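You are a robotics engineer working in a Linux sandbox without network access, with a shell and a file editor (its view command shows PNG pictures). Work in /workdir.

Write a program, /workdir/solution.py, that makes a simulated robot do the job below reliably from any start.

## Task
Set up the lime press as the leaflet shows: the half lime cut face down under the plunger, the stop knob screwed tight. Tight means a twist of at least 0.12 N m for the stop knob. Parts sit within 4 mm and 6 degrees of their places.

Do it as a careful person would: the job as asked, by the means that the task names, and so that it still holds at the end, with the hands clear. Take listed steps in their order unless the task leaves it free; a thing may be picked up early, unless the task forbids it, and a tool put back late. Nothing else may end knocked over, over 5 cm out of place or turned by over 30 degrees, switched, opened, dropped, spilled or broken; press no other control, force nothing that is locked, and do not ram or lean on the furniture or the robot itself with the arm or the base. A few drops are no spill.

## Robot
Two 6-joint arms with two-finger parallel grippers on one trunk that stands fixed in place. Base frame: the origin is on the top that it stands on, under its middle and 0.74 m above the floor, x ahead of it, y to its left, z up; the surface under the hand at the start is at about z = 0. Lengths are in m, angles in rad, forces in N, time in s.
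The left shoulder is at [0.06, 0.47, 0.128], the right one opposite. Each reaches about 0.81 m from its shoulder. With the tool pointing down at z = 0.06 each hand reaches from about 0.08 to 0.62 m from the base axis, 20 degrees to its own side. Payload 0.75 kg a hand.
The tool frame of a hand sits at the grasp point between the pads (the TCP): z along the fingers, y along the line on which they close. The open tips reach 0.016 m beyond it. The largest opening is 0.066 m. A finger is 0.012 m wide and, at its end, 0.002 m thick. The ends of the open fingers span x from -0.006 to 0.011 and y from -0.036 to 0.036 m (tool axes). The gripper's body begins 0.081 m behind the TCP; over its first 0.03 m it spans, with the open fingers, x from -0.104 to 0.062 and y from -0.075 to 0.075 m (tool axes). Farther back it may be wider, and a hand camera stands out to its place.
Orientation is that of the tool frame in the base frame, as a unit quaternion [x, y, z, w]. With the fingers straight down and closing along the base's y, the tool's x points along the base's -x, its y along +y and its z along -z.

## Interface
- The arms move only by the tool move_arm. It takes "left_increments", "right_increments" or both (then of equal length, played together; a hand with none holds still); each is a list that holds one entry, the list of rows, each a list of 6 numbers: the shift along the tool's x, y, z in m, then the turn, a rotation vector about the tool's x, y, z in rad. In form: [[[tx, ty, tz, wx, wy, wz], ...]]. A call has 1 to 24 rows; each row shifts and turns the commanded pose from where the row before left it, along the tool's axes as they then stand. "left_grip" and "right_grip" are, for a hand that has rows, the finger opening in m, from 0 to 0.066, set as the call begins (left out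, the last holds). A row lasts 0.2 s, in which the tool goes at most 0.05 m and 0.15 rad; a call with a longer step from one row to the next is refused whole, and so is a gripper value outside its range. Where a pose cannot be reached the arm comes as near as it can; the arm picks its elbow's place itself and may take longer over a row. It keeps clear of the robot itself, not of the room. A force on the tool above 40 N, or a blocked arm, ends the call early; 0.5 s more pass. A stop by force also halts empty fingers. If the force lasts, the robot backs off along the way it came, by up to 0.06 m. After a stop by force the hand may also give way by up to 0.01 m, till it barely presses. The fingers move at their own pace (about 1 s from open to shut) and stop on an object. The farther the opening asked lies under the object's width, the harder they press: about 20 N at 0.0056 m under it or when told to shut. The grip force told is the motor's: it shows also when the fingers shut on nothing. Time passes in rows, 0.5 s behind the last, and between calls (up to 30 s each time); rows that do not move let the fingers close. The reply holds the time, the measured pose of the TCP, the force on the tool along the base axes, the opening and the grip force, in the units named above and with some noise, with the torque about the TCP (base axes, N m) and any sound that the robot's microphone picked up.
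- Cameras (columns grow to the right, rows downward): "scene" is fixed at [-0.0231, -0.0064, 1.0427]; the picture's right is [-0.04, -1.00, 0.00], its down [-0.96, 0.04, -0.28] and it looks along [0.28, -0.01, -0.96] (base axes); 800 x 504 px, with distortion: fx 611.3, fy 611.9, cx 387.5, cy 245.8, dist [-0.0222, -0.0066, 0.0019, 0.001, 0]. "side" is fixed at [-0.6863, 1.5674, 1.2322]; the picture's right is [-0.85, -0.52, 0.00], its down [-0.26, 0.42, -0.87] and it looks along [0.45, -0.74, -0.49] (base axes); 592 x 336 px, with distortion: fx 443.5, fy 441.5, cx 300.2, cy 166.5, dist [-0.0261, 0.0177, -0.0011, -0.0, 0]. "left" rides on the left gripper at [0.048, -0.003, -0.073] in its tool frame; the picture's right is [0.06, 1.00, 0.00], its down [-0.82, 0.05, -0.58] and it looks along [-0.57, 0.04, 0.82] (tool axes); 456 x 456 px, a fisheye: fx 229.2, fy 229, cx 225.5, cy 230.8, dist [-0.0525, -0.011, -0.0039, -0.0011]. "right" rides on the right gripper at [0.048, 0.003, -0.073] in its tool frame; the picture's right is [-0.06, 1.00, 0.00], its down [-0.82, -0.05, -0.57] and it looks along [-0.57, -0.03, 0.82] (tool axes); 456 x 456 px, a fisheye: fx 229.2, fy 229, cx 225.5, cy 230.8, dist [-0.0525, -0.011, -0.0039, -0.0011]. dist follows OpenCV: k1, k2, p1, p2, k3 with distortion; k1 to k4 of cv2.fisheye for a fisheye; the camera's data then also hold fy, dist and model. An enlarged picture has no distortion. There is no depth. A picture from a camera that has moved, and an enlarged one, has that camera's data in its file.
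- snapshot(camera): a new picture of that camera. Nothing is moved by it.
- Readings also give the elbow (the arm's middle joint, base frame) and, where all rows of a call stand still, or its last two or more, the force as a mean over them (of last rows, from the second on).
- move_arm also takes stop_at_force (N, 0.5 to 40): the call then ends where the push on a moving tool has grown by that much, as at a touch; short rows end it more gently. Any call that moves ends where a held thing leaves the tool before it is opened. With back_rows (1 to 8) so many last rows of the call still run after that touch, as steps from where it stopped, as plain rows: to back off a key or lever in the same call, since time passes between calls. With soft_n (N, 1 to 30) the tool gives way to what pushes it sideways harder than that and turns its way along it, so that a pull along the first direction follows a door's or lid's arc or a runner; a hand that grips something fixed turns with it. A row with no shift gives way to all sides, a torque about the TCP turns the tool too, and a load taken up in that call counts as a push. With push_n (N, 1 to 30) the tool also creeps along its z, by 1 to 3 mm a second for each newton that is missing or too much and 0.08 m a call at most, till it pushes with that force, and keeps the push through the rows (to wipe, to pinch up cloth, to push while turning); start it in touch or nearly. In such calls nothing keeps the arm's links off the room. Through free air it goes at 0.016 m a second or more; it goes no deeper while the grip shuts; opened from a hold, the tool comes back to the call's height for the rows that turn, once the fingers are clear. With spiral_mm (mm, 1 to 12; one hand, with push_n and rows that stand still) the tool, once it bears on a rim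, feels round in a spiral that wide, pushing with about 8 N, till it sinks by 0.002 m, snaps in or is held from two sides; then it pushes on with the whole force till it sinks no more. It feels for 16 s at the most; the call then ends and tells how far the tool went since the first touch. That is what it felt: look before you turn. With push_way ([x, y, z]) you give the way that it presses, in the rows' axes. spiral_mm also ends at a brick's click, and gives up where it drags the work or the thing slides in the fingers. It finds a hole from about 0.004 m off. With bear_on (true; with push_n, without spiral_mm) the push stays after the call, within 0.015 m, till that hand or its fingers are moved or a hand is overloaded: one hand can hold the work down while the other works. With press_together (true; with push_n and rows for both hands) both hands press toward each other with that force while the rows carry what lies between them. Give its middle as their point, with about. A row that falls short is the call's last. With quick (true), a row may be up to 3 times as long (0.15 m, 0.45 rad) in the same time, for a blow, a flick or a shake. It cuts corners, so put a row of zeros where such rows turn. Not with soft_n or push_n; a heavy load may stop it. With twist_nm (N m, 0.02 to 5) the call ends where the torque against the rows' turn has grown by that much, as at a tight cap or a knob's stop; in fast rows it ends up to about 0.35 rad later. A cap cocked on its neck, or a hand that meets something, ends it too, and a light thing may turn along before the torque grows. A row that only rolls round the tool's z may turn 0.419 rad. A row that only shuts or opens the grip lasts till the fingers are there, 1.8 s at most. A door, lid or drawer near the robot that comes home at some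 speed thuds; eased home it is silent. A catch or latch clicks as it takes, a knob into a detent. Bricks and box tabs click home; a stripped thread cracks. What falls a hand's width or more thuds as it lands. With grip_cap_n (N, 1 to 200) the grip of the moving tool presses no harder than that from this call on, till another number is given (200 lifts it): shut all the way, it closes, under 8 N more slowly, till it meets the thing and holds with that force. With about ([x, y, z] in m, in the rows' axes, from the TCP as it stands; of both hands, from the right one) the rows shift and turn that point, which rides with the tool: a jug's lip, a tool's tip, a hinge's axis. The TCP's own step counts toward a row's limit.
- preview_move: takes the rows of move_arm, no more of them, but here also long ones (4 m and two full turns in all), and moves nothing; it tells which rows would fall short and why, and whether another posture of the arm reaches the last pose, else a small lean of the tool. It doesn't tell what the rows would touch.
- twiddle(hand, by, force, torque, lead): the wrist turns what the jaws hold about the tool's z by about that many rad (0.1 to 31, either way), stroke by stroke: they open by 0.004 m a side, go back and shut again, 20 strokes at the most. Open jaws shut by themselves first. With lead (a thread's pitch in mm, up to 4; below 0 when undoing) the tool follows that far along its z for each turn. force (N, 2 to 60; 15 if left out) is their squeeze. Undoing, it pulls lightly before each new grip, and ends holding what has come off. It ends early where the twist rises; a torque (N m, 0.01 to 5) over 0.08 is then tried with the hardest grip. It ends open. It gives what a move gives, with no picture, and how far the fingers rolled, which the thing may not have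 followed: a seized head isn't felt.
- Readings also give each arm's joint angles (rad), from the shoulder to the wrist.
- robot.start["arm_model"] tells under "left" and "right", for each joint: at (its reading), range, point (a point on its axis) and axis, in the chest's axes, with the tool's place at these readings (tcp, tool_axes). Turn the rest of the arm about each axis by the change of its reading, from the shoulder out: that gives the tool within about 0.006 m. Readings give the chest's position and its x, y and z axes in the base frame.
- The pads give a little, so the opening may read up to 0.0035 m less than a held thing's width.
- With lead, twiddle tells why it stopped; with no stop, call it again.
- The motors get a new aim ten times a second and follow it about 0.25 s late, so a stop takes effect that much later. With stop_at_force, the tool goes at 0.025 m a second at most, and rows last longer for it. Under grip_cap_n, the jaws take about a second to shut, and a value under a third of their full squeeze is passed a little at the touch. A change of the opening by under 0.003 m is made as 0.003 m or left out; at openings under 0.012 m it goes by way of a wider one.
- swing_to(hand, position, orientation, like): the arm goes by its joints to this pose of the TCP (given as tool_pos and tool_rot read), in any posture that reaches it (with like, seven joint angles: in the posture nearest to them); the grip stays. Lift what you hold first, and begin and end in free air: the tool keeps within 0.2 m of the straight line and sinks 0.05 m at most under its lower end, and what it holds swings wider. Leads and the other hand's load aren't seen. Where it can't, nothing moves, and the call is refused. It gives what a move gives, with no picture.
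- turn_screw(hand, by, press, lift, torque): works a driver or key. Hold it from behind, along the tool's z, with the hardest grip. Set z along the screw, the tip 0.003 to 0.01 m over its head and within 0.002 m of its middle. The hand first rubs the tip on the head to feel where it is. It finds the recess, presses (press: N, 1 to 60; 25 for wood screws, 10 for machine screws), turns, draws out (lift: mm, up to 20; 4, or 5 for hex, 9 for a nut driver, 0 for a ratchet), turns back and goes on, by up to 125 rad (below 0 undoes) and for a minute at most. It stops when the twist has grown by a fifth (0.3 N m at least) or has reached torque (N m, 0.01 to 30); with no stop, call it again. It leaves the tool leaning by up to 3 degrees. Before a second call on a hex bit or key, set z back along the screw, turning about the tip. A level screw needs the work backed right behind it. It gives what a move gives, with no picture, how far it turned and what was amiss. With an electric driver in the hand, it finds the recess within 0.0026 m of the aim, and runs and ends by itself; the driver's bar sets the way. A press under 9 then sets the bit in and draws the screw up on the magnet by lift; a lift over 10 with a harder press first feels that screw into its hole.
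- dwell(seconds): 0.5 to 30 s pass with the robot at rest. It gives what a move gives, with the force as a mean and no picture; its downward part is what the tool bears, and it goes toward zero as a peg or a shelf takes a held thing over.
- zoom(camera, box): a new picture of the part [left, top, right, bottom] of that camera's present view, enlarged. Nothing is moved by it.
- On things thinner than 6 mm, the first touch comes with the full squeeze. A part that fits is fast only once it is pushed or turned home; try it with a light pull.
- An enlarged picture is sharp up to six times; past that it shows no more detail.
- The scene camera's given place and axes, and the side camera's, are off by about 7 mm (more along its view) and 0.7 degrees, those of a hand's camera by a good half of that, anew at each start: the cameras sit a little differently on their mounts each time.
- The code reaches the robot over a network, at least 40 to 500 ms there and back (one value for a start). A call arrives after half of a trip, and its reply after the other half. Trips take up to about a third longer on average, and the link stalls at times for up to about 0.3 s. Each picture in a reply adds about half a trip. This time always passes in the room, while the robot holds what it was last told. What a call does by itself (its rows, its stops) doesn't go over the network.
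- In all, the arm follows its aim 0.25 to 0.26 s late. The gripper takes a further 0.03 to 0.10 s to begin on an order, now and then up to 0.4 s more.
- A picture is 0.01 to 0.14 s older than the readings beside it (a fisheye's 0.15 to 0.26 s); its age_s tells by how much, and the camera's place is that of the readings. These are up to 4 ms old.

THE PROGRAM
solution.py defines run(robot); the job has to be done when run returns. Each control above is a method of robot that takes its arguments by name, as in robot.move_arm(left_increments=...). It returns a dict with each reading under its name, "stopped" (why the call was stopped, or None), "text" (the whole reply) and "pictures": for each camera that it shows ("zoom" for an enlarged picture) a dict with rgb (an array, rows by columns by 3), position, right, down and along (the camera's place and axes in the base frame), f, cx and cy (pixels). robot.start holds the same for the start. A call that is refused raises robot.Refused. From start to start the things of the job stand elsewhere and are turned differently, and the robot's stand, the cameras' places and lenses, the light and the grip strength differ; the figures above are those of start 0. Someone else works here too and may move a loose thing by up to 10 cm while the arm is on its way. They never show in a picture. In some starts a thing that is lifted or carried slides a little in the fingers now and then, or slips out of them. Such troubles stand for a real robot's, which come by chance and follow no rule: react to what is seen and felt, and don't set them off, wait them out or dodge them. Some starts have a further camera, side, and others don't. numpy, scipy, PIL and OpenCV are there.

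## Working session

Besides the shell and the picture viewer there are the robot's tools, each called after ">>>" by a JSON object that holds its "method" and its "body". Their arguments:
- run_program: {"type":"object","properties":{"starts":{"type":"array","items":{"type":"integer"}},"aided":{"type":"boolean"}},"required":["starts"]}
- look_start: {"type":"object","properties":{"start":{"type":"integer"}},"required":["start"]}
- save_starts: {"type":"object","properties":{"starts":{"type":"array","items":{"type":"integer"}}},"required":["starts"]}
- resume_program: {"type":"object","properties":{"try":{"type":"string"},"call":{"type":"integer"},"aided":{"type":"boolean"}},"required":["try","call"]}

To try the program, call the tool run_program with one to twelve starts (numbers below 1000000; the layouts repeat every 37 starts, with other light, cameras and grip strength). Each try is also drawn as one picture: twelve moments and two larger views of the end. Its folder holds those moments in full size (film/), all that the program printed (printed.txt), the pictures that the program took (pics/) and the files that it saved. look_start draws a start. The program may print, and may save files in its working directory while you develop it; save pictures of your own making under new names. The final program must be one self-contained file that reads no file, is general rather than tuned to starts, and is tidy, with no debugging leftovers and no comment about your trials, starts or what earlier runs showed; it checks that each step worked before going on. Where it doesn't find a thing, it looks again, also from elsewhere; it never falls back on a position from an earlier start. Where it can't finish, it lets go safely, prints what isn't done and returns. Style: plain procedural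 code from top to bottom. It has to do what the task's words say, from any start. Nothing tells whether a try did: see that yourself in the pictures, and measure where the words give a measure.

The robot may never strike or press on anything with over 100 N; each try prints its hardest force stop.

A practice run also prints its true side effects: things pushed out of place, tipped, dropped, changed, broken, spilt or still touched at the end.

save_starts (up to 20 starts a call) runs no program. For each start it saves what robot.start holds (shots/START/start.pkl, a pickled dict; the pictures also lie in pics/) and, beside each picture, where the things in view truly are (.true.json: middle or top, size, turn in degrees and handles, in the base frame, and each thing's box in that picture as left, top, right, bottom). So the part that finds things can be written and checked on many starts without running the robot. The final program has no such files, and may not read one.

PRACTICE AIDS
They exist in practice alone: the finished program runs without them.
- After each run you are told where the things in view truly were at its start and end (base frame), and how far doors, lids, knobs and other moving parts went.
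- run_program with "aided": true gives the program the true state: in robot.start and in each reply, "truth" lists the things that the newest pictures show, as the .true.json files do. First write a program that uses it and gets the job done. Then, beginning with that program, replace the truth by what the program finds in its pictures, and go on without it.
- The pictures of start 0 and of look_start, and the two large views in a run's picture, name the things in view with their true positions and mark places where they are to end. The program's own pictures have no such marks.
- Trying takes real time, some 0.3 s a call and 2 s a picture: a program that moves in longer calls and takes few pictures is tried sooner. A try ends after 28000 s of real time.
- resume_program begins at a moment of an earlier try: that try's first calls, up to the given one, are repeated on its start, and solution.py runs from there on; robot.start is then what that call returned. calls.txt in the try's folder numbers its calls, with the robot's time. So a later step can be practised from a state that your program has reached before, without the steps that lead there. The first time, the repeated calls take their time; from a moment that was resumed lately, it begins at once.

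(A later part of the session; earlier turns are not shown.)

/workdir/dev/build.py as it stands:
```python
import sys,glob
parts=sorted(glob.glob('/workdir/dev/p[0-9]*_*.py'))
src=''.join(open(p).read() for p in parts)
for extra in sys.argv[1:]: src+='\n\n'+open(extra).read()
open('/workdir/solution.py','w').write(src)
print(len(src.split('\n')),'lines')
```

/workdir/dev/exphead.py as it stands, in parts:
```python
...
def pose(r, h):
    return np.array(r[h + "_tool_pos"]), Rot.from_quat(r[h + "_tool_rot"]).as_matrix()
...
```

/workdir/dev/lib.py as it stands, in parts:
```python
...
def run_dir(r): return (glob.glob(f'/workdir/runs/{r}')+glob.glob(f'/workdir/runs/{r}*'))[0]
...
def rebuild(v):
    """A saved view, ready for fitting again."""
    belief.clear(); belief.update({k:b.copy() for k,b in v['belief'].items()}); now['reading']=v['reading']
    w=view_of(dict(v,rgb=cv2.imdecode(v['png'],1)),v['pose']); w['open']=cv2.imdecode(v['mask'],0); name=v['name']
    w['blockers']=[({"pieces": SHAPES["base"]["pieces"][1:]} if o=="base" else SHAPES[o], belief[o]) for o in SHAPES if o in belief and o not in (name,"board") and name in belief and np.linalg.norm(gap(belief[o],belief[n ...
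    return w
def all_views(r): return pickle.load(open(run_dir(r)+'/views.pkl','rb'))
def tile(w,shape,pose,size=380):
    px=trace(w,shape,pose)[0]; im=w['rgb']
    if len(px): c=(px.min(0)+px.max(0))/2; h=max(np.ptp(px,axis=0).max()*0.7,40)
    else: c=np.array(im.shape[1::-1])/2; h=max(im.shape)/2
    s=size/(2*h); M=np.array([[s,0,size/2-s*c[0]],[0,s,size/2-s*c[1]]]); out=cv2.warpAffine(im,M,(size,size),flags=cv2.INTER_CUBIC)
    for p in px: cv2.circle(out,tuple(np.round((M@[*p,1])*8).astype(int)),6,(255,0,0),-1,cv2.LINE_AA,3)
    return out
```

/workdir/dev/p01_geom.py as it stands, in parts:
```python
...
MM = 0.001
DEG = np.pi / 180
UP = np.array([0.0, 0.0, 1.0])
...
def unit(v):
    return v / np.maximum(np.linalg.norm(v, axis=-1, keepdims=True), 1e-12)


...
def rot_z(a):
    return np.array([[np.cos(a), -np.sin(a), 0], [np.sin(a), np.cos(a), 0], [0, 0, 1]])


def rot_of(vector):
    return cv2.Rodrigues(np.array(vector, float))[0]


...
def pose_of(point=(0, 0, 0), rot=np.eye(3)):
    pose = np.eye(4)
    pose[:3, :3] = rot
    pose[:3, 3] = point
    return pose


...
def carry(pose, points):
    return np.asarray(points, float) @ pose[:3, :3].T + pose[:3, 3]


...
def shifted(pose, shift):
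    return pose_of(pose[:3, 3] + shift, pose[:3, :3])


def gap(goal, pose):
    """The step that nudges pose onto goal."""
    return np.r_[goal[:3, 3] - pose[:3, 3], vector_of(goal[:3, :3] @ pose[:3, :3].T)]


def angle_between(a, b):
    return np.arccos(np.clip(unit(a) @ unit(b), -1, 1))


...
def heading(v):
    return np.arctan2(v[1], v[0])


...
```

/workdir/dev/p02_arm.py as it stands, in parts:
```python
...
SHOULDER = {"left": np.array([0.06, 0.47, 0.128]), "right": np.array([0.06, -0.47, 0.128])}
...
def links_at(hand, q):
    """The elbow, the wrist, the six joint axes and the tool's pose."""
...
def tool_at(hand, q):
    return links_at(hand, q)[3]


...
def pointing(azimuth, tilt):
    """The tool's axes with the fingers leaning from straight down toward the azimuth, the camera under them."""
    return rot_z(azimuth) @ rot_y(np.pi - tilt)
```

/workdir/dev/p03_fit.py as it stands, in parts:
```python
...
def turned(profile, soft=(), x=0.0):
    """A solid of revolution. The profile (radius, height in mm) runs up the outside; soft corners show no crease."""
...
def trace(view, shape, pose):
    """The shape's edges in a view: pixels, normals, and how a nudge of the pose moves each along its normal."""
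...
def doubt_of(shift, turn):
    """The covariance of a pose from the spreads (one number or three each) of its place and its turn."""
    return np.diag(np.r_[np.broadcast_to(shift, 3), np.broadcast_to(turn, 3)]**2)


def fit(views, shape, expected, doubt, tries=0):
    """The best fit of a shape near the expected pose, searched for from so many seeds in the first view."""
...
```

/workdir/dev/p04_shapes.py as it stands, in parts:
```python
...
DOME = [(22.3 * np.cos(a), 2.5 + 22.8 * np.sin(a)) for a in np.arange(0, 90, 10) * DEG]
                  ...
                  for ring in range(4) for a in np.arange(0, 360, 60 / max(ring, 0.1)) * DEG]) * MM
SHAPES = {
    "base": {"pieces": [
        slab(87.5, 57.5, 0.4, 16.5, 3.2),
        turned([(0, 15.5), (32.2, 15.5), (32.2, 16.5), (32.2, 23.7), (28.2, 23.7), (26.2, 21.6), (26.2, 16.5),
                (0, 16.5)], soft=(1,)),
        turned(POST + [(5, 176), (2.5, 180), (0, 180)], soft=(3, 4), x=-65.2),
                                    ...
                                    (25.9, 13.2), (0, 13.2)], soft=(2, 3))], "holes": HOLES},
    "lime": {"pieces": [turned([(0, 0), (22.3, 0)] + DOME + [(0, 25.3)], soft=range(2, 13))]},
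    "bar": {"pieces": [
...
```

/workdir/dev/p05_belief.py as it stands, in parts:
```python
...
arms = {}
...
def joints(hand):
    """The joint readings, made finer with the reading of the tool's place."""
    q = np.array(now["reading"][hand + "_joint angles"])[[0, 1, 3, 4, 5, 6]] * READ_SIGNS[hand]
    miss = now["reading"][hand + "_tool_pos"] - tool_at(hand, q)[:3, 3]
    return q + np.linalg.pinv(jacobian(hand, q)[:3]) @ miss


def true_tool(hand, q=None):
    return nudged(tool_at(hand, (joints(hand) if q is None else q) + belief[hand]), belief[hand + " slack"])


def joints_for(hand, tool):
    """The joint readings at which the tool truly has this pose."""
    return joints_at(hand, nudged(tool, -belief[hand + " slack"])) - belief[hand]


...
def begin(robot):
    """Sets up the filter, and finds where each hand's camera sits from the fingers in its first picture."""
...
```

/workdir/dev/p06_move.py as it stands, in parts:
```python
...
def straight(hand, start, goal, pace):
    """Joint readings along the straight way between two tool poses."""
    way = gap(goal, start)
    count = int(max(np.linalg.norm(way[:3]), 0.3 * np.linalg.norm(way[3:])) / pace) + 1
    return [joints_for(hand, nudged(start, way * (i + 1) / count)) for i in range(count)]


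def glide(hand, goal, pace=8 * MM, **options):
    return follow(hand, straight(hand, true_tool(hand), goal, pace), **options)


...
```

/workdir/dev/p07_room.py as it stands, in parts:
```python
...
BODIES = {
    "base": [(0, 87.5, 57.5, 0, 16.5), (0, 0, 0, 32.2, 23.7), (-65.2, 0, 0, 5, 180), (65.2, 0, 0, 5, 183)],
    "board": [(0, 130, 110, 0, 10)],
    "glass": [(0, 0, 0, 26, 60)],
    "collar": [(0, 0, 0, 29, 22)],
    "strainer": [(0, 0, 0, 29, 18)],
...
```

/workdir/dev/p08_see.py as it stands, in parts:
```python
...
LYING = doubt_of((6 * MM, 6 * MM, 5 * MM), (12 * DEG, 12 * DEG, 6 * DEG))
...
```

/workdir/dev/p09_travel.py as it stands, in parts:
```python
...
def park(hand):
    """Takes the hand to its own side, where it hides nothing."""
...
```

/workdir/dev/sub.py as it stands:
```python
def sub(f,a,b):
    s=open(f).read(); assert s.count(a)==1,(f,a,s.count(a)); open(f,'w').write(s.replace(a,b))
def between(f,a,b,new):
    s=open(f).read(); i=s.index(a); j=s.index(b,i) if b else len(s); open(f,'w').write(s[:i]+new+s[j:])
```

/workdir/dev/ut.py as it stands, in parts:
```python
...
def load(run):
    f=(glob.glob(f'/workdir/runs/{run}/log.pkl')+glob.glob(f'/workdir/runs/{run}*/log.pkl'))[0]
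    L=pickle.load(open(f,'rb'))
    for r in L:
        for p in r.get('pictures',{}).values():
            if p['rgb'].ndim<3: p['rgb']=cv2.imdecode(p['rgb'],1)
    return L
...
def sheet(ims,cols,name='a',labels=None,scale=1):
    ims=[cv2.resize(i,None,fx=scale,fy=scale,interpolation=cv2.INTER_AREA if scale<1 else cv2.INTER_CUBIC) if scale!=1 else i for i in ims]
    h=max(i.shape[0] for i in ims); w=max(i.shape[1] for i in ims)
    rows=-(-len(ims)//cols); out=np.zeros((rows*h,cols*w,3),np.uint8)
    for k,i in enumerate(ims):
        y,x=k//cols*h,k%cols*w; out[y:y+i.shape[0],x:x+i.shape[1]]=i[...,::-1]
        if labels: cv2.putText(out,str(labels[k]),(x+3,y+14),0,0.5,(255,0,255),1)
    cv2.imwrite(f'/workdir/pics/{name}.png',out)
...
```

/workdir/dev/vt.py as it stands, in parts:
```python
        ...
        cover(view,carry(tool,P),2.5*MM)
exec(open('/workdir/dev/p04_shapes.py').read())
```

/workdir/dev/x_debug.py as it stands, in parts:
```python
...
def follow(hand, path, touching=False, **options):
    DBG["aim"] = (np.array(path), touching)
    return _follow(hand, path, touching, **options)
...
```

```bash
cd /workdir/dev && cat > m2.py <<'E'
from lib import *
rows=[]
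for f in glob.glob('/workdir/runs/02[5-9]*/moves.pkl'):
    M=pickle.load(open(f,'rb')) or []
    for m in M:
        if m['aim'] is None or not m['ok'] or m['aim'][1] or m['hand']!='right': continue
        c=np.vstack([m['c0'],m['commands']]); q=m['q1']; e,w,ax,t=links_at('right',q)
        for j in (1,2):
            d=np.diff(c[:,j]); k=len(d)-1
            if abs(d[k])<1e-4: continue
            s=np.sign(d[k]); run=0
            while k>=0 and d[k]*s>0: run+=d[k]; k-=1
            com=(t[:3,3]+w)/2
            arm=np.linalg.norm((com-(e if j==2 else SHOULDER['right']))[:2])
            rows.append((j,run*1000,d[-1]*1000,(c[-1,j]-q[j])*1000,arm,int(f.split('start')[1].split('/')[0])))
R=np.array(rows); np.save('/tmp/R.npy',R)
for j in (2,1):
  for sg in (1,-1):
    print('joint',j,'dir',sg)
    for a0,a1 in ((0,.2),(.2,.27),(.27,.33),(.33,.5),(.5,.8)):
        for r0,r1 in ((8,20),(20,35),(35,60),(60,3000)):
            m=(R[:,0]==j)&(R[:,1]*sg>r0)&(R[:,1]*sg<=r1)&(R[:,4]>a0)&(R[:,4]<=a1)
            if m.sum()>4: print('  arm %.2f-%.2f run %3d-%4d n %3d lag mean %5.1f sd %4.1f  p10 %5.1f p90 %5.1f speed %.1f'%(a0,a1,r0,r1,m.sum(),R[m,3].mean(),R[m,3].std(),*np.percentile(R[m,3],[10,90]),np.abs(R[m,2]).mean()))
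E
python3 m2.py
```

```text
joint 2 dir 1
  arm 0.00-0.20 run   8-  20 n   6 lag mean   8.5 sd  7.0  p10   2.9 p90  16.9 speed 3.2
  arm 0.00-0.20 run  20-  35 n  11 lag mean   2.4 sd  3.8  p10  -1.6 p90   7.0 speed 5.4
  arm 0.00-0.20 run  60-3000 n  10 lag mean   0.6 sd  3.3  p10  -3.2 p90   2.9 speed 14.3
  arm 0.20-0.27 run   8-  20 n  36 lag mean   4.8 sd 10.7  p10  -3.5 p90  27.5 speed 3.0
  arm 0.20-0.27 run  20-  35 n  49 lag mean   2.6 sd  8.7  p10  -4.6 p90  11.8 speed 3.0
  arm 0.20-0.27 run  35-  60 n  57 lag mean  -0.4 sd  6.3  p10  -5.4 p90   4.5 speed 5.9
  arm 0.20-0.27 run  60-3000 n  74 lag mean   0.6 sd  7.3  p10  -5.4 p90   6.7 speed 17.7
  arm 0.27-0.33 run   8-  20 n  56 lag mean   2.7 sd 12.9  p10  -9.9 p90  27.3 speed 4.4
  arm 0.27-0.33 run  20-  35 n 122 lag mean  -3.0 sd  9.1  p10 -13.7 p90   6.8 speed 5.9
  arm 0.27-0.33 run  35-  60 n 124 lag mean  -4.3 sd  8.6  p10 -15.3 p90   5.8 speed 7.5
  arm 0.27-0.33 run  60-3000 n 233 lag mean  -1.2 sd  8.7  p10  -7.8 p90   4.3 speed 19.7
  arm 0.33-0.50 run   8-  20 n   5 lag mean   3.1 sd  3.1  p10  -0.2 p90   6.3 speed 4.5
  arm 0.33-0.50 run  20-  35 n  46 lag mean  -0.7 sd  7.5  p10  -9.4 p90   7.8 speed 6.2
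  arm 0.33-0.50 run  35-  60 n  46 lag mean  -3.7 sd  6.6  p10 -11.8 p90   4.3 speed 9.4
  arm 0.33-0.50 run  60-3000 n  39 lag mean  -2.8 sd  5.7  p10 -11.2 p90   3.8 speed 15.1
joint 2 dir -1
  arm 0.00-0.20 run  35-  60 n   8 lag mean -13.4 sd  3.5  p10 -17.2 p90 -10.3 speed 5.5
  arm 0.20-0.27 run  35-  60 n  26 lag mean -11.7 sd  4.3  p10 -17.5 p90  -5.9 speed 6.0
  arm 0.20-0.27 run  60-3000 n  40 lag mean -13.2 sd  7.0  p10 -19.3 p90  -8.2 speed 11.9
  arm 0.27-0.33 run   8-  20 n   8 lag mean -16.6 sd 11.2  p10 -28.2 p90  -5.9 speed 10.0
  arm 0.27-0.33 run  20-  35 n  13 lag mean -14.2 sd  4.4  p10 -18.1 p90 -10.1 speed 8.0
  arm 0.27-0.33 run  35-  60 n  29 lag mean -13.0 sd  5.6  p10 -19.5 p90  -9.0 speed 14.6
  arm 0.27-0.33 run  60-3000 n 235 lag mean -14.7 sd 10.2  p10 -24.3 p90  -6.6 speed 18.5
  arm 0.33-0.50 run  60-3000 n  48 lag mean -19.2 sd  7.5  p10 -30.3 p90  -9.9 speed 31.9
joint 1 dir 1
  arm 0.00-0.20 run   8-  20 n   6 lag mean  -0.9 sd  5.0  p10  -6.5 p90   4.7 speed 3.9
  arm 0.00-0.20 run  20-  35 n   9 lag mean   8.1 sd 12.4  p10  -1.2 p90  26.9 speed 6.2
  arm 0.00-0.20 run  60-3000 n  17 lag mean   0.8 sd  4.5  p10  -4.4 p90   7.1 speed 18.8
  arm 0.20-0.27 run   8-  20 n  22 lag mean   7.0 sd 15.4  p10  -3.8 p90  39.1 speed 5.4
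  arm 0.20-0.27 run  20-  35 n  11 lag mean  -1.2 sd  1.3  p10  -2.6 p90   0.1 speed 6.0
  arm 0.20-0.27 run  35-  60 n   8 lag mean   8.4 sd 15.4  p10  -3.5 p90  30.6 speed 11.6
  arm 0.20-0.27 run  60-3000 n  45 lag mean   1.2 sd  9.9  p10  -5.8 p90   4.8 speed 17.1
  arm 0.27-0.33 run   8-  20 n  18 lag mean   0.8 sd  5.6  p10  -5.0 p90   7.7 speed 6.2
  arm 0.27-0.33 run  20-  35 n   8 lag mean  -3.1 sd  2.6  p10  -6.9 p90  -0.4 speed 3.9
  arm 0.27-0.33 run  60-3000 n  22 lag mean  -1.7 sd  2.8  p10  -5.0 p90   1.4 speed 17.9
  arm 0.33-0.50 run   8-  20 n  59 lag mean  -2.8 sd  8.1  p10  -7.9 p90   0.1 speed 3.5
  arm 0.33-0.50 run  20-  35 n  80 lag mean  -4.2 sd  6.3  p10  -8.9 p90  -1.4 speed 4.0
  arm 0.33-0.50 run  35-  60 n  91 lag mean  -4.7 sd  2.8  p10  -8.4 p90  -1.6 speed 7.2
  arm 0.33-0.50 run  60-3000 n 234 lag mean  -3.9 sd  5.2  p10  -8.7 p90   0.4 speed 20.0
  arm 0.50-0.80 run   8-  20 n  49 lag mean -15.3 sd  8.8  p10 -27.2 p90  -3.5 speed 5.5
  arm 0.50-0.80 run  20-  35 n  64 lag mean  -9.0 sd  5.9  p10 -15.7 p90  -1.5 speed 6.0
  arm 0.50-0.80 run  35-  60 n  32 lag mean  -4.0 sd  8.4  p10 -11.6 p90   9.0 speed 3.4
  arm 0.50-0.80 run  60-3000 n  49 lag mean  -5.8 sd  5.3  p10 -12.2 p90   0.6 speed 32.9
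joint 1 dir -1
  arm 0.00-0.20 run  60-3000 n  16 lag mean  -8.7 sd  8.4  p10 -13.5 p90  -7.4 speed 12.1
  arm 0.20-0.27 run  60-3000 n 144 lag mean -11.7 sd  6.2  p10 -18.0 p90  -5.7 speed 21.9
  arm 0.27-0.33 run  60-3000 n  18 lag mean -21.4 sd  3.0  p10 -25.5 p90 -18.1 speed 13.1
  arm 0.33-0.50 run   8-  20 n   6 lag mean -29.9 sd  5.3  p10 -35.2 p90 -22.9 speed 4.9
  arm 0.33-0.50 run  20-  35 n  35 lag mean -27.9 sd  4.0  p10 -32.5 p90 -24.1 speed 3.0
  arm 0.33-0.50 run  35-  60 n   9 lag mean -29.2 sd  9.3  p10 -35.6 p90 -12.5 speed 4.5
  arm 0.33-0.50 run  60-3000 n 119 lag mean -28.7 sd  5.8  p10 -35.3 p90 -23.0 speed 7.0
  arm 0.50-0.80 run   8-  20 n  17 lag mean -26.3 sd 10.2  p10 -41.2 p90 -16.8 speed 3.5
  arm 0.50-0.80 run  20-  35 n  55 lag mean -36.6 sd  5.6  p10 -43.4 p90 -29.6 speed 2.3
  arm 0.50-0.80 run  35-  60 n  23 lag mean -38.6 sd  5.0  p10 -43.7 p90 -30.2 speed 4.0
  arm 0.50-0.80 run  60-3000 n  15 lag mean -35.0 sd  4.5  p10 -41.9 p90 -30.0 speed 4.3
```

```bash
cd /workdir/dev && cat > y1.py <<'E'
def job(robot):
    begin(robot)
    park("right")
    dice=np.random.default_rng(1); out=[]
    for at,tilt in (((0.375,0.05,0.27),35),((0.33,-0.05,0.27),30),((0.25,-0.2,0.25),30)):
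        at=np.array(at); goal=pose_of(at,pointing(heading(at-SHOULDER["right"]),tilt*DEG))
        glide("right",shifted(goal,0.05*UP),20*MM); glide("right",goal)
        for stroke in (6,12,20):
            for pace in (1.05,2.1,4.1):
                for k in range(6):
                    g=shifted(goal,dice.normal(0,1.5*MM,3)); above=shifted(g,stroke*MM*UP)
                    arms["right"]["trim"][:]=0
                    path=straight("right",true_tool("right"),above,5*MM)
                    follow("right",path+path[-1:]+straight("right",above,g,pace*MM))
                    out.append((at[0],stroke,pace,*gap(g,true_tool("right"))[:3]/MM,*(joints_for("right",g)-joints("right"))*1000))
    np.save("rep.npy",np.array(out))
E
python3 build.py y1.py x_debug.py
```

```text
1654 lines
```

>>> {"method": "run_program", "body": {"starts": [2,5,30], "aided": true}}

```text
start 2: the program ran to its end; ended at 638 s after 190 calls; force stops 0; side effects: none; picture: runs/030_start2/film.png
truly, at the start (base frame, m): lime press base middle [0.334, 0.015, 0.092], turned 38.0 degrees; juice glass middle [0.211, -0.333, 0.03], turned 121.0 degrees; drip collar middle [0.249, -0.478, 0.011], turned -99.0 degrees; pip strainer middle [0.458, -0.263, 0.019], turned -169.0 degrees; half lime middle [0.265, -0.206, 0.023], turned -161.0 degrees; plunger bar middle [0.481, -0.397, 0.032], turned 88.0 degrees; stop knob middle [0.305, -0.329, 0.024], turned 142.0 degrees; press board middle [0.354, -0.283, 0.005], turned -92.0 degrees
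truly, at the end (base frame, m): lime press base middle [0.334, 0.015, 0.092], turned 38.0 degrees; juice glass middle [0.211, -0.333, 0.03], turned 121.0 degrees; drip collar middle [0.249, -0.478, 0.011], turned -99.0 degrees; pip strainer middle [0.458, -0.263, 0.019], turned -169.0 degrees; half lime middle [0.265, -0.206, 0.023], turned -161.0 degrees; plunger bar middle [0.481, -0.397, 0.032], turned 88.0 degrees; stop knob middle [0.305, -0.329, 0.024], turned 142.0 degrees; press board middle [0.354, -0.283, 0.005], turned -92.0 degrees; lime press leaflet middle [0.6, 0.026, 0.133], turned -90.0 degrees

start 5: the program ran to its end; ended at 606 s after 190 calls; force stops 0; side effects: none; picture: runs/030_start5/film.png
truly, at the start (base frame, m): lime press base middle [0.259, -0.041, 0.092], turned 107.0 degrees; juice glass middle [0.285, -0.409, 0.04], turned 170.0 degrees; drip collar middle [0.385, -0.404, 0.021], turned -85.0 degrees; pip strainer middle [0.194, -0.385, 0.01], turned 16.0 degrees; half lime middle [0.26, -0.204, 0.023], turned 89.0 degrees; plunger bar middle [0.462, -0.305, 0.04], turned 11.0 degrees; stop knob middle [0.34, -0.34, 0.024], turned 89.0 degrees; press board middle [0.329, -0.295, 0.005], turned -91.0 degrees
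truly, at the end (base frame, m): lime press base middle [0.259, -0.041, 0.092], turned 107.0 degrees; juice glass middle [0.285, -0.409, 0.04], turned 170.0 degrees; drip collar middle [0.385, -0.404, 0.021], turned -85.0 degrees; pip strainer middle [0.194, -0.385, 0.01], turned 16.0 degrees; half lime middle [0.26, -0.204, 0.023], turned 89.0 degrees; plunger bar middle [0.462, -0.305, 0.04], turned 11.0 degrees; stop knob middle [0.34, -0.34, 0.024], turned 89.0 degrees; press board middle [0.329, -0.295, 0.005], turned -91.0 degrees

start 30: the program ran to its end; ended at 184 s after 171 calls; force stops 0; side effects: none; picture: runs/030_start30/film.png
truly, at the start (base frame, m): lime press base middle [0.215, 0.1, 0.092], turned 105.0 degrees; juice glass middle [0.281, -0.338, 0.03], turned -57.0 degrees; drip collar middle [0.224, -0.054, 0.021], turned 26.0 degrees; pip strainer middle [0.137, -0.184, 0.016], turned 1.0 degrees; half lime middle [0.178, -0.387, 0.013], turned 177.0 degrees; plunger bar middle [0.404, -0.128, 0.038], turned 180.0 degrees; stop knob middle [0.252, -0.173, 0.024], turned 61.0 degrees; press board middle [0.257, -0.178, 0.005], turned -90.0 degrees; lime press leaflet middle [0.506, 0.152, 0.133], turned -87.0 degrees
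truly, at the end (base frame, m): lime press base middle [0.215, 0.1, 0.092], turned 105.0 degrees; juice glass middle [0.281, -0.338, 0.03], turned -57.0 degrees; drip collar middle [0.224, -0.054, 0.021], turned 26.0 degrees; pip strainer middle [0.137, -0.184, 0.016], turned 1.0 degrees; half lime middle [0.178, -0.387, 0.013], turned 177.0 degrees; plunger bar middle [0.404, -0.128, 0.038], turned 180.0 degrees; stop knob middle [0.252, -0.173, 0.024], turned 61.0 degrees; press board middle [0.257, -0.178, 0.005], turned -90.0 degrees; lime press leaflet middle [0.506, 0.152, 0.133], turned -87.0 degrees
```

```bash
cd /workdir/dev && cat > m3.py <<'E'
import numpy as np,sys
np.set_printoptions(precision=1,suppress=True,linewidth=200)
for s in (2,5):
    R=np.load(f'/workdir/runs/030_start{s}/rep.npy')
    for at in (0.375,0.33,0.25):
        for st in (6,12,20):
            print(s,at,st,end=' | ')
            for p in (1.05,2.1,4.1):
                m=(R[:,0]==at)&(R[:,1]==st)&(R[:,2]==p); X=R[m]
                print('xy %.1f z %.1f q12 %s sd %s'%(np.hypot(*X[:,3:5].std(0)),X[:,5].std(),X[:,7:9].mean(0).round(),X[:,7:9].std(0)),end=' | ')
            print()
E
python3 m3.py; ./L 030_start30 | head -5
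```

```text
2 0.375 6 | xy 1.5 z 1.4 q12 [-8. -2.] sd [2.8 7.2] | xy 1.1 z 0.5 q12 [ -1. -17.] sd [4.3 8.1] | xy 1.6 z 0.5 q12 [ -5. -12.] sd [3.4 7.6] | 
2 0.375 12 | xy 1.9 z 0.7 q12 [  4. -25.] sd [4.5 8.5] | xy 2.0 z 1.0 q12 [ 10. -34.] sd [4.6 9.5] | xy 1.4 z 1.0 q12 [ 13. -40.] sd [3.1 7.8] | 
2 0.375 20 | xy 1.6 z 0.3 q12 [ 24. -57.] sd [5.8 9.7] | xy 1.7 z 0.7 q12 [ 40. -83.] sd [5.4 9.7] | xy 1.7 z 0.5 q12 [ 44. -88.] sd [3.6 6.7] | 
2 0.33 6 | xy 1.5 z 1.8 q12 [ 30. -46.] sd [4.  3.1] | xy 1.1 z 0.6 q12 [ 32. -51.] sd [1.4 1.2] | xy 0.8 z 1.1 q12 [ 31. -48.] sd [1.9 2.8] | 
2 0.33 12 | xy 1.2 z 0.9 q12 [ 30. -47.] sd [2.1 2.8] | xy 1.0 z 0.7 q12 [ 26. -46.] sd [0.8 2.3] | xy 1.3 z 0.7 q12 [ 28. -47.] sd [2.6 4.1] | 
2 0.33 20 | xy 1.2 z 0.9 q12 [ 23. -45.] sd [1.7 2.7] | xy 1.5 z 0.8 q12 [ 20. -46.] sd [2.2 5.4] | xy 1.2 z 0.3 q12 [ 17. -43.] sd [1.8 3.2] | 
2 0.25 6 | xy 0.5 z 1.9 q12 [ 13. -30.] sd [4.2 1.7] | xy 1.0 z 1.5 q12 [ 13. -29.] sd [2.4 2.9] | xy 1.0 z 1.8 q12 [ 11. -29.] sd [3.2 3.1] | 
2 0.25 12 | xy 1.1 z 0.8 q12 [ 12. -27.] sd [2.4 0.8] | xy 0.9 z 0.8 q12 [ 11. -28.] sd [3.3 3.6] | xy 1.4 z 1.0 q12 [ 13. -28.] sd [1.2 3.5] | 
2 0.25 20 | xy 1.2 z 1.2 q12 [ 14. -28.] sd [2.7 1.7] | xy 1.1 z 0.5 q12 [ 12. -27.] sd [1.5 2.7] | xy 1.1 z 0.6 q12 [  9. -22.] sd [1.1 2.2] | 
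5 0.375 6 | xy 1.4 z 0.7 q12 [-8. -2.] sd [2.3 4. ] | xy 1.3 z 1.2 q12 [-7. -4.] sd [2.5 4.5] | xy 1.5 z 0.6 q12 [ -0. -20.] sd [2.3 5.7] | 
5 0.375 12 | xy 1.5 z 0.6 q12 [  3. -24.] sd [ 6.7 13.3] | xy 1.7 z 0.5 q12 [ 15. -44.] sd [2.4 4. ] | xy 1.2 z 0.4 q12 [ 16. -47.] sd [2.7 5.1] | 
5 0.375 20 | xy 1.8 z 0.8 q12 [ 30. -70.] sd [ 6.1 12. ] | xy 1.9 z 0.6 q12 [ 38. -81.] sd [ 6.7 11.1] | xy 1.3 z 0.5 q12 [ 45. -92.] sd [2.8 5.2] | 
5 0.33 6 | xy 1.3 z 0.9 q12 [ 31. -48.] sd [2.1 3.8] | xy 1.0 z 1.7 q12 [ 31. -45.] sd [2.7 4.3] | xy 1.1 z 0.8 q12 [ 31. -52.] sd [0.9 2.7] | 
5 0.33 12 | xy 1.2 z 1.3 q12 [ 31. -47.] sd [1.5 3. ] | xy 1.3 z 0.4 q12 [ 29. -51.] sd [0.8 1.4] | xy 1.3 z 0.6 q12 [ 28. -48.] sd [0.9 1.1] | 
5 0.33 20 | xy 1.6 z 1.3 q12 [ 25. -49.] sd [1.8 3.4] | xy 1.4 z 0.5 q12 [ 20. -45.] sd [1.5 2.8] | xy 1.3 z 0.6 q12 [ 18. -42.] sd [1.8 3.8] | 
5 0.25 6 | xy 1.0 z 1.5 q12 [ 12. -28.] sd [3.7 2.3] | xy 1.1 z 0.8 q12 [ 15. -29.] sd [2.2 1.6] | xy 1.1 z 1.5 q12 [ 11. -25.] sd [4.4 1.9] | 
5 0.25 12 | xy 1.2 z 1.1 q12 [ 13. -24.] sd [2.8 2.3] | xy 1.2 z 1.2 q12 [ 13. -25.] sd [3.3 2.3] | xy 1.2 z 0.4 q12 [ 16. -24.] sd [1.1 1.5] | 
5 0.25 20 | xy 1.5 z 0.5 q12 [ 14. -20.] sd [2.6 2.9] | xy 1.1 z 0.5 q12 [ 11. -20.] sd [1.4 1.5] | xy 1.2 z 0.6 q12 [ 10. -19.] sd [1.4 2.7] | 
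   4.7 STOPPED short row 20 (row 20: the arm would meet the other arm; short by 0.015 m and 0.017 rad)
   9.3 c4 glide False miss [ 17.5 109.6  -9.7] [ 3.5 -4.7  9.8] at [357.5 -59.6 329.7] F [-6.4, -8.5, -6.9] 
   9.3 STOPPED short row 1 (row 1: the arm would meet the other arm; short by 0.01 m and 0.035 rad)
  10.1 c5 glide False miss [ 17.6 109.4 -60.3] [ 3.4 -4.7  9.8] at [357.4 -59.4 330.3] F [-5.2, -8.6, -7.0] 
  10.1 STOPPED short row 1 (row 1: the arm would meet the other arm; short by 0.008 m and 0.017 rad)
```

```bash
cd /workdir/dev && ./L 030_start2 0 700 | head -20; cat > m4.py <<'E'
from lib import *
M=pickle.load(open(run_dir('030_start2')+'/moves.pkl','rb'))
for i,m in enumerate(M):
    if i<12 or i%8==0:
        c=m['commands']; k=1000
        print(m['n'],len(c),m['ok'],'q1',m['q1'].round(2).tolist(),'lag',((c[-1]-m['q1'])*k),'qmin2 %.3f'%c[:,2].min(), 'gap',gap(tool_at('right',c[-1]),tool_at('right',m['q1']))[:3]/MM)
E
python3 m4.py
```

```text
 4.8 c3 anchor 
0 1 True q1 [0.46, -0.33, 1.55, -0.0, 1.92, 0.46] lag [-0.2  5.8 -9.8  1.9  2.   0. ] qmin2 1.543 gap [1.4 1.1 1.3]
1 5 True q1 [0.15, -0.39, 1.44, 0.02, 1.87, -0.1] lag [-6.6 -7.4 -7.1  3.  -3.9 -7.9] qmin2 1.437 gap [-0.6 -1.1  4.1]
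3 25 True q1 [1.03, 0.62, 0.47, -0.0, 1.44, -0.0] lag [ -0.7  -4.1 -17.7   3.9   2.1   0.5] qmin2 0.448 gap [-0.7 -0.5  9. ]
5 6 True q1 [1.02, 0.54, 0.77, 0.0, 1.23, -0.0] lag [ -1.9 -39.5   1.4   0.7  -6.5   4.5] qmin2 0.538 gap [-1.7 -4.8 24.1]
6 10 True q1 [1.03, 0.55, 0.76, -0.01, 1.24, 0.0] lag [  1.  -40.3   4.9   5.1 -11.   -0.1] qmin2 0.709 gap [-3.7 -3.1 23.8]
7 10 True q1 [1.03, 0.54, 0.78, -0.0, 1.22, 0.0] lag [  1.4 -36.   -6.    0.7  -2.9   4.4] qmin2 0.720 gap [-3.1 -3.2 24.6]
8 10 True q1 [1.02, 0.54, 0.76, 0.0, 1.24, -0.0] lag [  0.7 -37.5  10.2  -2.3 -15.4   3.4] qmin2 0.719 gap [-2.  -3.4 20.4]
9 9 True q1 [1.03, 0.54, 0.77, -0.0, 1.23, -0.0] lag [  1.5 -36.2  -4.4   0.7  -4.6   3.6] qmin2 0.718 gap [-3.1 -3.1 24.3]
10 10 True q1 [1.03, 0.53, 0.8, -0.0, 1.21, 0.0] lag [ -1.4 -31.  -10.5   3.   -0.2   1.2] qmin2 0.739 gap [-1.6 -3.3 23.1]
11 10 True q1 [1.02, 0.54, 0.78, 0.01, 1.22, -0.0] lag [ -1.1 -34.8  -6.1  -2.5  -6.2   1. ] qmin2 0.723 gap [-0.9 -3.6 24.3]
12 7 True q1 [1.03, 0.52, 0.81, -0.0, 1.2, 0.0] lag [  0.4 -23.9 -26.7   0.   11.2   2.2] qmin2 0.735 gap [-1.8 -2.5 24. ]
13 7 True q1 [1.03, 0.55, 0.77, 0.0, 1.23, 0.0] lag [ -1.6 -32.1 -12.4  -3.2  -0.8   3.3] qmin2 0.700 gap [-0.5 -3.9 24.6]
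18 6 True q1 [1.03, 0.52, 0.81, -0.0, 1.21, -0.0] lag [ -1.  -33.9  -7.8  -0.9  -3.2   2.9] qmin2 0.750 gap [-1.3 -3.7 24. ]
26 17 True q1 [1.02, 0.53, 0.81, -0.0, 1.2, -0.0] lag [ -1.4 -23.1 -28.    1.8   7.3  -2.1] qmin2 0.691 gap [-0.7 -2.1 24.5]
34 12 True q1 [1.03, 0.53, 0.81, 0.0, 1.21, -0.0] lag [  0.1 -13.  -45.   -3.2  12.6   3.7] qmin2 0.674 gap [ 0.4 -0.4 24.7]
42 27 True q1 [1.02, 0.52, 0.81, 0.01, 1.21, -0.01] lag [ -1.  -13.2 -41.3  -4.1   8.5   3.1] qmin2 0.616 gap [ 1.3 -0.6 23.8]
56 17 True q1 [1.03, 0.49, 0.86, -0.01, 1.19, 0.01] lag [ -1.5  10.2 -81.2   6.2  25.8  -5. ] qmin2 0.625 gap [ 2.1  3.9 23.9]
64 11 True q1 [1.03, 0.48, 0.89, -0.0, 1.17, 0.01] lag [ -0.3  16.  -89.4  -1.1  27.8  -1.1] qmin2 0.657 gap [ 3.5  5.  23.6]
72 10 True q1 [1.01, 0.11, 1.4, -0.01, 1.12, 0.01] lag [ -1.5   8.1 -48.9   4.    6.9  -3.8] qmin2 1.312 gap [ 3.8  6.  14.9]
80 7 True q1 [0.99, 0.11, 1.39, 0.01, 1.13, -0.01] lag [  1.3   6.6 -52.3  -3.1  10.3   3.2] qmin2 1.301 gap [ 3.6  5.7 16.6]
88 17 True q1 [1.0, 0.11, 1.4, -0.0, 1.11, 0.01] lag [ -1.2   9.6 -52.8   1.6  11.8  -3.7] qmin2 1.290 gap [ 4.1  5.8 15.2]
96 11 True q1 [1.0, 0.11, 1.39, -0.0, 1.12, 0.0] lag [ -0.3   3.1 -46.5  -0.3   7.9   1.1] qmin2 1.288 gap [ 3.3  4.9 16.3]
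104 26 True q1 [1.0, 0.11, 1.4, -0.0, 1.11, -0.0] lag [ -0.7   0.8 -42.9   0.2   4.1   1.8] qmin2 1.267 gap [ 3.4  4.7 16.4]
118 17 True q1 [1.01, 0.12, 1.39, -0.01, 1.11, 0.01] lag [ -3.5  -1.9 -48.    5.1  13.2  -6.4] qmin2 1.254 gap [ 3.1  3.4 18.8]
126 12 True q1 [1.01, 0.12, 1.39, -0.01, 1.11, 0.01] lag [ -1.7  -4.3 -46.3   2.3  16.8  -0.6] qmin2 1.249 gap [ 2.1  2.6 18.9]
134 10 True q1 [0.96, -0.43, 2.04, -0.01, 1.01, 0.01] lag [ -7.1  15.7 -29.3   8.9   6.4  -7. ] qmin2 1.977 gap [4.1 4.5 5.9]
142 6 True q1 [0.96, -0.43, 2.03, -0.0, 1.02, 0.0] lag [ -6.3  13.3 -25.9   6.6   8.8  -4.3] qmin2 1.971 gap [3.5 3.3 5.1]
150 17 True q1 [0.96, -0.44, 2.04, -0.0, 1.03, 0.0] lag [  0.4   3.9 -27.4  -4.3  -0.5   2.3] qmin2 1.955 gap [3.6 4.1 9.7]
158 10 True q1 [0.94, -0.44, 2.05, 0.01, 1.01, -0.02] lag [ -0.8   9.1 -28.9  -4.6   8.8   1.7] qmin2 1.964 gap [3.6 3.3 7.7]
166 27 True q1 [0.95, -0.44, 2.03, 0.01, 1.03, -0.01] lag [  0.2   3.9 -27.9  -1.7   5.   -0.5] qmin2 1.920 gap [2.8 3.5 9.4]
180 17 True q1 [0.97, -0.43, 2.03, -0.01, 1.03, 0.0] lag [ -0.2   0.8 -30.5   1.6   7.1   6.2] qmin2 1.917 gap [ 2.3  3.6 11.2]
188 12 True q1 [0.96, -0.43, 2.02, 0.0, 1.03, -0.0] lag [ -2.9  -5.9 -21.   -2.5   8.1   5.8] qmin2 1.918 gap [2.  0.4 9.5]
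```

```bash
cd /workdir/dev && cat > h1.py <<'E'
from lib import *
import sys,time
def lowest_point(name, pose):
    downhill = -unit(UP - pose[:3, 2] * pose[2, 2])
    return min((carry(pose, piece["at"] + z * UP) + r * downhill
                  for piece in SHAPES[name]["pieces"] for r, z in piece.get("corners", ())), key=lambda point: point[2])
def poses(name,mid,level):
    H=max(b[4] for b in BODIES[name])*MM; out=[]
    for t,h in [(0,0),(180,0)]+[(90,h) for h in range(0,360,45)]:
        R=rot_z(h*DEG)@rot_of([t*DEG,0,0]); p=pose_of(mid-R[:,2]*H/2,R)
        out.append(((t,h),shifted(p,(level-lowest_point(name,p)[2])*UP)))
    return out
ims=[];lab=[]
for run,name,t0 in (('029_start11','lime',437),('029_start2','knob',1093)):
    V=all_views(run); n=0
    for k,v in enumerate(V):
        if v['name']==name and v['reading']['time']>t0 and v['share']>0.3 and n<9:
            w=rebuild(v); tr=v['truth'][name]; mid=np.array(tr['centre'])+[-0.003,0.002,0]
            if np.linalg.norm(v['found'][:2,3]-mid[:2])>0.04: continue
            n+=1; t=time.time()
            res=[(fit([w],SHAPES[name],p,LYING,18),a) for a,p in poses(name,mid,0.01)]
            b=max(res,key=lambda r:r[0][1])
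            print(run,k,v['camera'],'zoom' if 'dist' not in v or v['dist'] is None else '','was %.2f'%v['share'],' '.join('%.2f'%r[0][1] for r in res),'best',b[1],'tilt %.0f'%(angle_between(b[0][0][:3,2],UP)/DEG),tr['tilt'],'%.1fs'%(time.time()-t))
            ims.append(tile(w,SHAPES[name],b[0][0],250)); lab.append('%d %.2f'%(k,b[0][1]))
sheet(ims,6,'a',lab)
E
python3 h1.py
```

```text
029_start11 103 scene zoom was 0.81 0.80 0.84 0.67 0.60 0.58 0.53 0.55 0.68 0.69 0.61 best (180, 0) tilt 178 180 1.6s
029_start11 105 right  was 0.74 0.79 0.90 0.66 0.51 0.45 0.50 0.58 0.49 0.58 0.59 best (180, 0) tilt 179 180 1.7s
029_start11 106 right zoom was 0.34 0.77 0.72 0.56 0.60 0.47 0.46 0.48 0.41 0.47 0.61 best (0, 0) tilt 14 180 1.4s
029_start11 108 right  was 0.72 0.75 0.81 0.67 0.36 0.56 0.54 0.53 0.51 0.50 0.63 best (180, 0) tilt 179 180 1.5s
029_start11 109 right zoom was 0.42 0.61 0.88 0.62 0.54 0.40 0.46 0.47 0.40 0.52 0.54 best (180, 0) tilt 179 180 1.4s
029_start11 112 scene zoom was 0.80 0.80 0.83 0.67 0.61 0.58 0.51 0.55 0.67 0.69 0.63 best (180, 0) tilt 178 180 1.6s
029_start11 114 right  was 0.74 0.78 0.91 0.65 0.45 0.46 0.51 0.57 0.61 0.62 0.58 best (180, 0) tilt 179 180 1.7s
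029_start11 115 right zoom was 0.35 0.77 0.71 0.57 0.60 0.47 0.42 0.47 0.38 0.48 0.55 best (0, 0) tilt 13 180 1.4s
029_start11 117 right  was 0.72 0.76 0.82 0.67 0.43 0.56 0.54 0.56 0.53 0.56 0.63 best (180, 0) tilt 179 180 1.6s
029_start2 264 scene zoom was 0.46 0.47 0.40 0.36 0.41 0.41 0.38 0.39 0.32 0.40 0.39 best (0, 0) tilt 6 95 1.9s
029_start2 270 scene zoom was 0.49 0.48 0.39 0.38 0.36 0.37 0.37 0.40 0.31 0.37 0.35 best (0, 0) tilt 4 95 1.8s
029_start2 272 right zoom was 0.36 0.37 0.50 0.24 0.27 0.29 0.30 0.29 0.28 0.31 0.82 best (90, 315) tilt 95 95 1.4s
029_start2 273 right zoom was 0.35 0.36 0.48 0.32 0.29 0.33 0.32 0.31 0.31 0.33 0.35 best (180, 0) tilt 152 95 1.4s
029_start2 275 right zoom was 0.68 0.71 0.57 0.31 0.37 0.36 0.36 0.34 0.32 0.41 0.43 best (0, 0) tilt 8 95 1.4s
029_start2 277 right  was 0.37 0.44 0.40 0.42 0.38 0.39 0.44 0.42 0.42 0.49 0.43 best (90, 270) tilt 90 95 1.5s
029_start2 280 scene zoom was 0.43 0.39 0.40 0.32 0.33 0.38 0.36 0.39 0.32 0.43 0.35 best (90, 270) tilt 89 95 1.9s
029_start2 286 scene zoom was 0.45 0.46 0.39 0.38 0.40 0.37 0.39 0.37 0.34 0.36 0.43 best (0, 0) tilt 9 95 1.8s
029_start2 287 right zoom was 0.36 0.39 0.50 0.24 0.26 0.30 0.28 0.31 0.27 0.28 0.82 best (90, 315) tilt 95 95 1.4s
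```

View /workdir/pics/a.png

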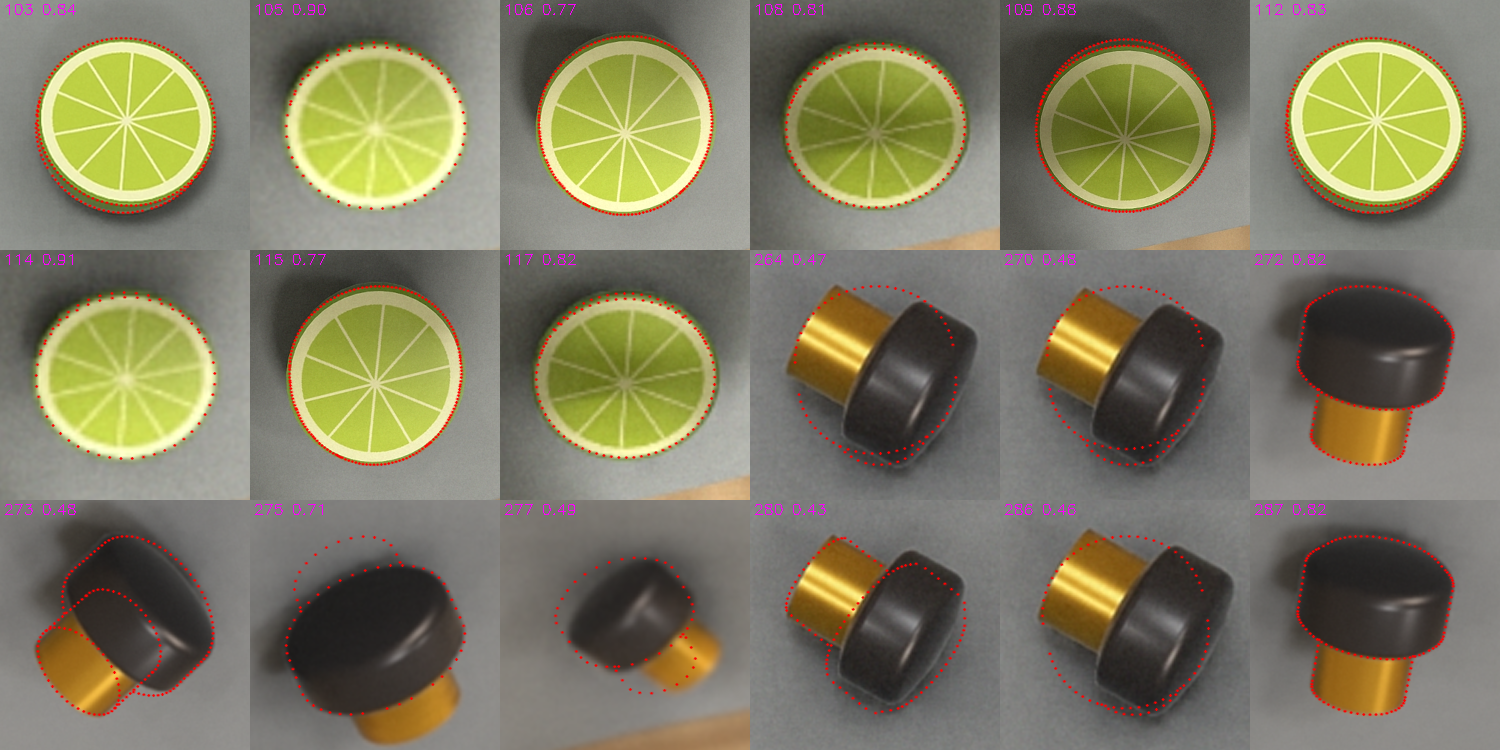

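```bash
cd /workdir/dev && python3 - <<'E'
from sub import *
sub('p04_shapes.py','''    "lime": {"pieces": [turned([(0, 0), (22.3, 0)] + DOME + [(0, 25.3)], soft=range(2, 13))]},''',
'''    "lime": {"pieces": [turned([(0, 0), (22.3, 0)] + DOME + [(0, 25.3)], soft=range(2, 13))], "marks": [PITH]},''')
sub('p04_shapes.py','''SHAPES = {''','''PITH = np.array([(rot_z(a)[:, 0] * 18.6 * MM, rot_z(a)[:, 1]) for a in np.arange(0, 360, 5) * DEG]).transpose(1, 0, 2)
SHAPES = {''')
s=open('h1.py').read()
s=s.replace("range(0,360,45)","range(0,360,30)").replace("res=[(fit([w],SHAPES[name],p,LYING,18),a) for a,p in poses(name,mid,0.01)]","res=[(fit([w],SHAPES[name],p,LYING if a[0]!=90 else doubt_of((6*MM,6*MM,2*MM),(4*DEG,4*DEG,12*DEG)),12),a) for a,p in poses(name,mid,0.01)]")
s=s.replace("b=max(res,key=lambda r:r[0][1])","b=max(res,key=lambda r:(r[0][1]-0.4)*len(trace(w,SHAPES[name],r[0][0])[0]))")
open('h1.py','w').write(s)
E
python3 h1.py
```

```text
029_start11 103 scene zoom was 0.81 0.80 0.86 0.72 0.46 0.35 0.43 0.47 0.46 0.67 0.58 0.64 0.62 0.62 0.65 best (180, 0) tilt 179 180 2.0s
029_start11 105 right  was 0.74 0.79 0.90 0.59 0.54 0.34 0.57 0.43 0.52 0.48 0.51 0.54 0.57 0.50 0.61 best (180, 0) tilt 179 180 2.2s
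029_start11 106 right zoom was 0.34 0.75 0.85 0.42 0.43 0.45 0.45 0.37 0.36 0.41 0.36 0.54 0.41 0.47 0.45 best (180, 0) tilt 180 180 1.8s
029_start11 108 right  was 0.72 0.75 0.71 0.55 0.47 0.45 0.55 0.49 0.50 0.48 0.46 0.62 0.56 0.53 0.70 best (180, 0) tilt 179 180 2.0s
029_start11 109 right zoom was 0.42 0.54 0.88 0.56 0.52 0.46 0.33 0.36 0.39 0.38 0.37 0.32 0.46 0.52 0.56 best (180, 0) tilt 180 180 1.8s
029_start11 112 scene zoom was 0.80 0.80 0.85 0.46 0.47 0.36 0.42 0.47 0.45 0.50 0.58 0.63 0.63 0.62 0.62 best (180, 0) tilt 179 180 2.0s
029_start11 114 right  was 0.74 0.78 0.90 0.59 0.50 0.36 0.57 0.42 0.53 0.48 0.48 0.55 0.65 0.53 0.60 best (180, 0) tilt 179 180 2.4s
029_start11 115 right zoom was 0.35 0.77 0.85 0.44 0.46 0.44 0.44 0.38 0.40 0.41 0.36 0.54 0.47 0.48 0.46 best (180, 0) tilt 179 180 1.8s
029_start11 117 right  was 0.72 0.76 0.71 0.60 0.46 0.38 0.53 0.43 0.48 0.49 0.46 0.46 0.57 0.54 0.71 best (180, 0) tilt 179 180 2.0s
029_start2 264 scene zoom was 0.46 0.47 0.40 0.32 0.40 0.34 0.42 0.37 0.33 0.36 0.31 0.35 0.76 0.67 0.34 best (90, 270) tilt 89 95 2.3s
029_start2 270 scene zoom was 0.49 0.49 0.39 0.34 0.43 0.33 0.42 0.42 0.37 0.36 0.36 0.33 0.74 0.65 0.37 best (90, 270) tilt 89 95 2.3s
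029_start2 272 right zoom was 0.36 0.37 0.50 0.23 0.30 0.24 0.29 0.34 0.25 0.29 0.20 0.27 0.81 0.81 0.80 best (90, 300) tilt 94 95 1.6s
029_start2 273 right zoom was 0.35 0.36 0.48 0.31 0.31 0.29 0.29 0.30 0.29 0.31 0.27 0.26 0.84 0.85 0.84 best (90, 300) tilt 95 95 1.5s
029_start2 275 right zoom was 0.68 0.71 0.57 0.33 0.29 0.28 0.31 0.40 0.39 0.33 0.18 0.35 0.90 0.89 0.42 best (90, 300) tilt 93 95 1.6s
029_start2 277 right  was 0.37 0.44 0.40 0.36 0.43 0.38 0.49 0.49 0.41 0.36 0.35 0.40 0.82 0.85 0.43 best (90, 300) tilt 94 95 1.9s
029_start2 280 scene zoom was 0.43 0.43 0.40 0.33 0.39 0.31 0.38 0.38 0.32 0.36 0.32 0.37 0.73 0.67 0.34 best (90, 270) tilt 89 95 2.4s
029_start2 286 scene zoom was 0.45 0.46 0.39 0.35 0.40 0.37 0.39 0.40 0.35 0.38 0.33 0.34 0.76 0.66 0.35 best (90, 270) tilt 89 95 2.3s
029_start2 287 right zoom was 0.36 0.39 0.50 0.32 0.31 0.22 0.31 0.29 0.28 0.31 0.24 0.31 0.80 0.80 0.80 best (90, 300) tilt 94 95 1.7s
```

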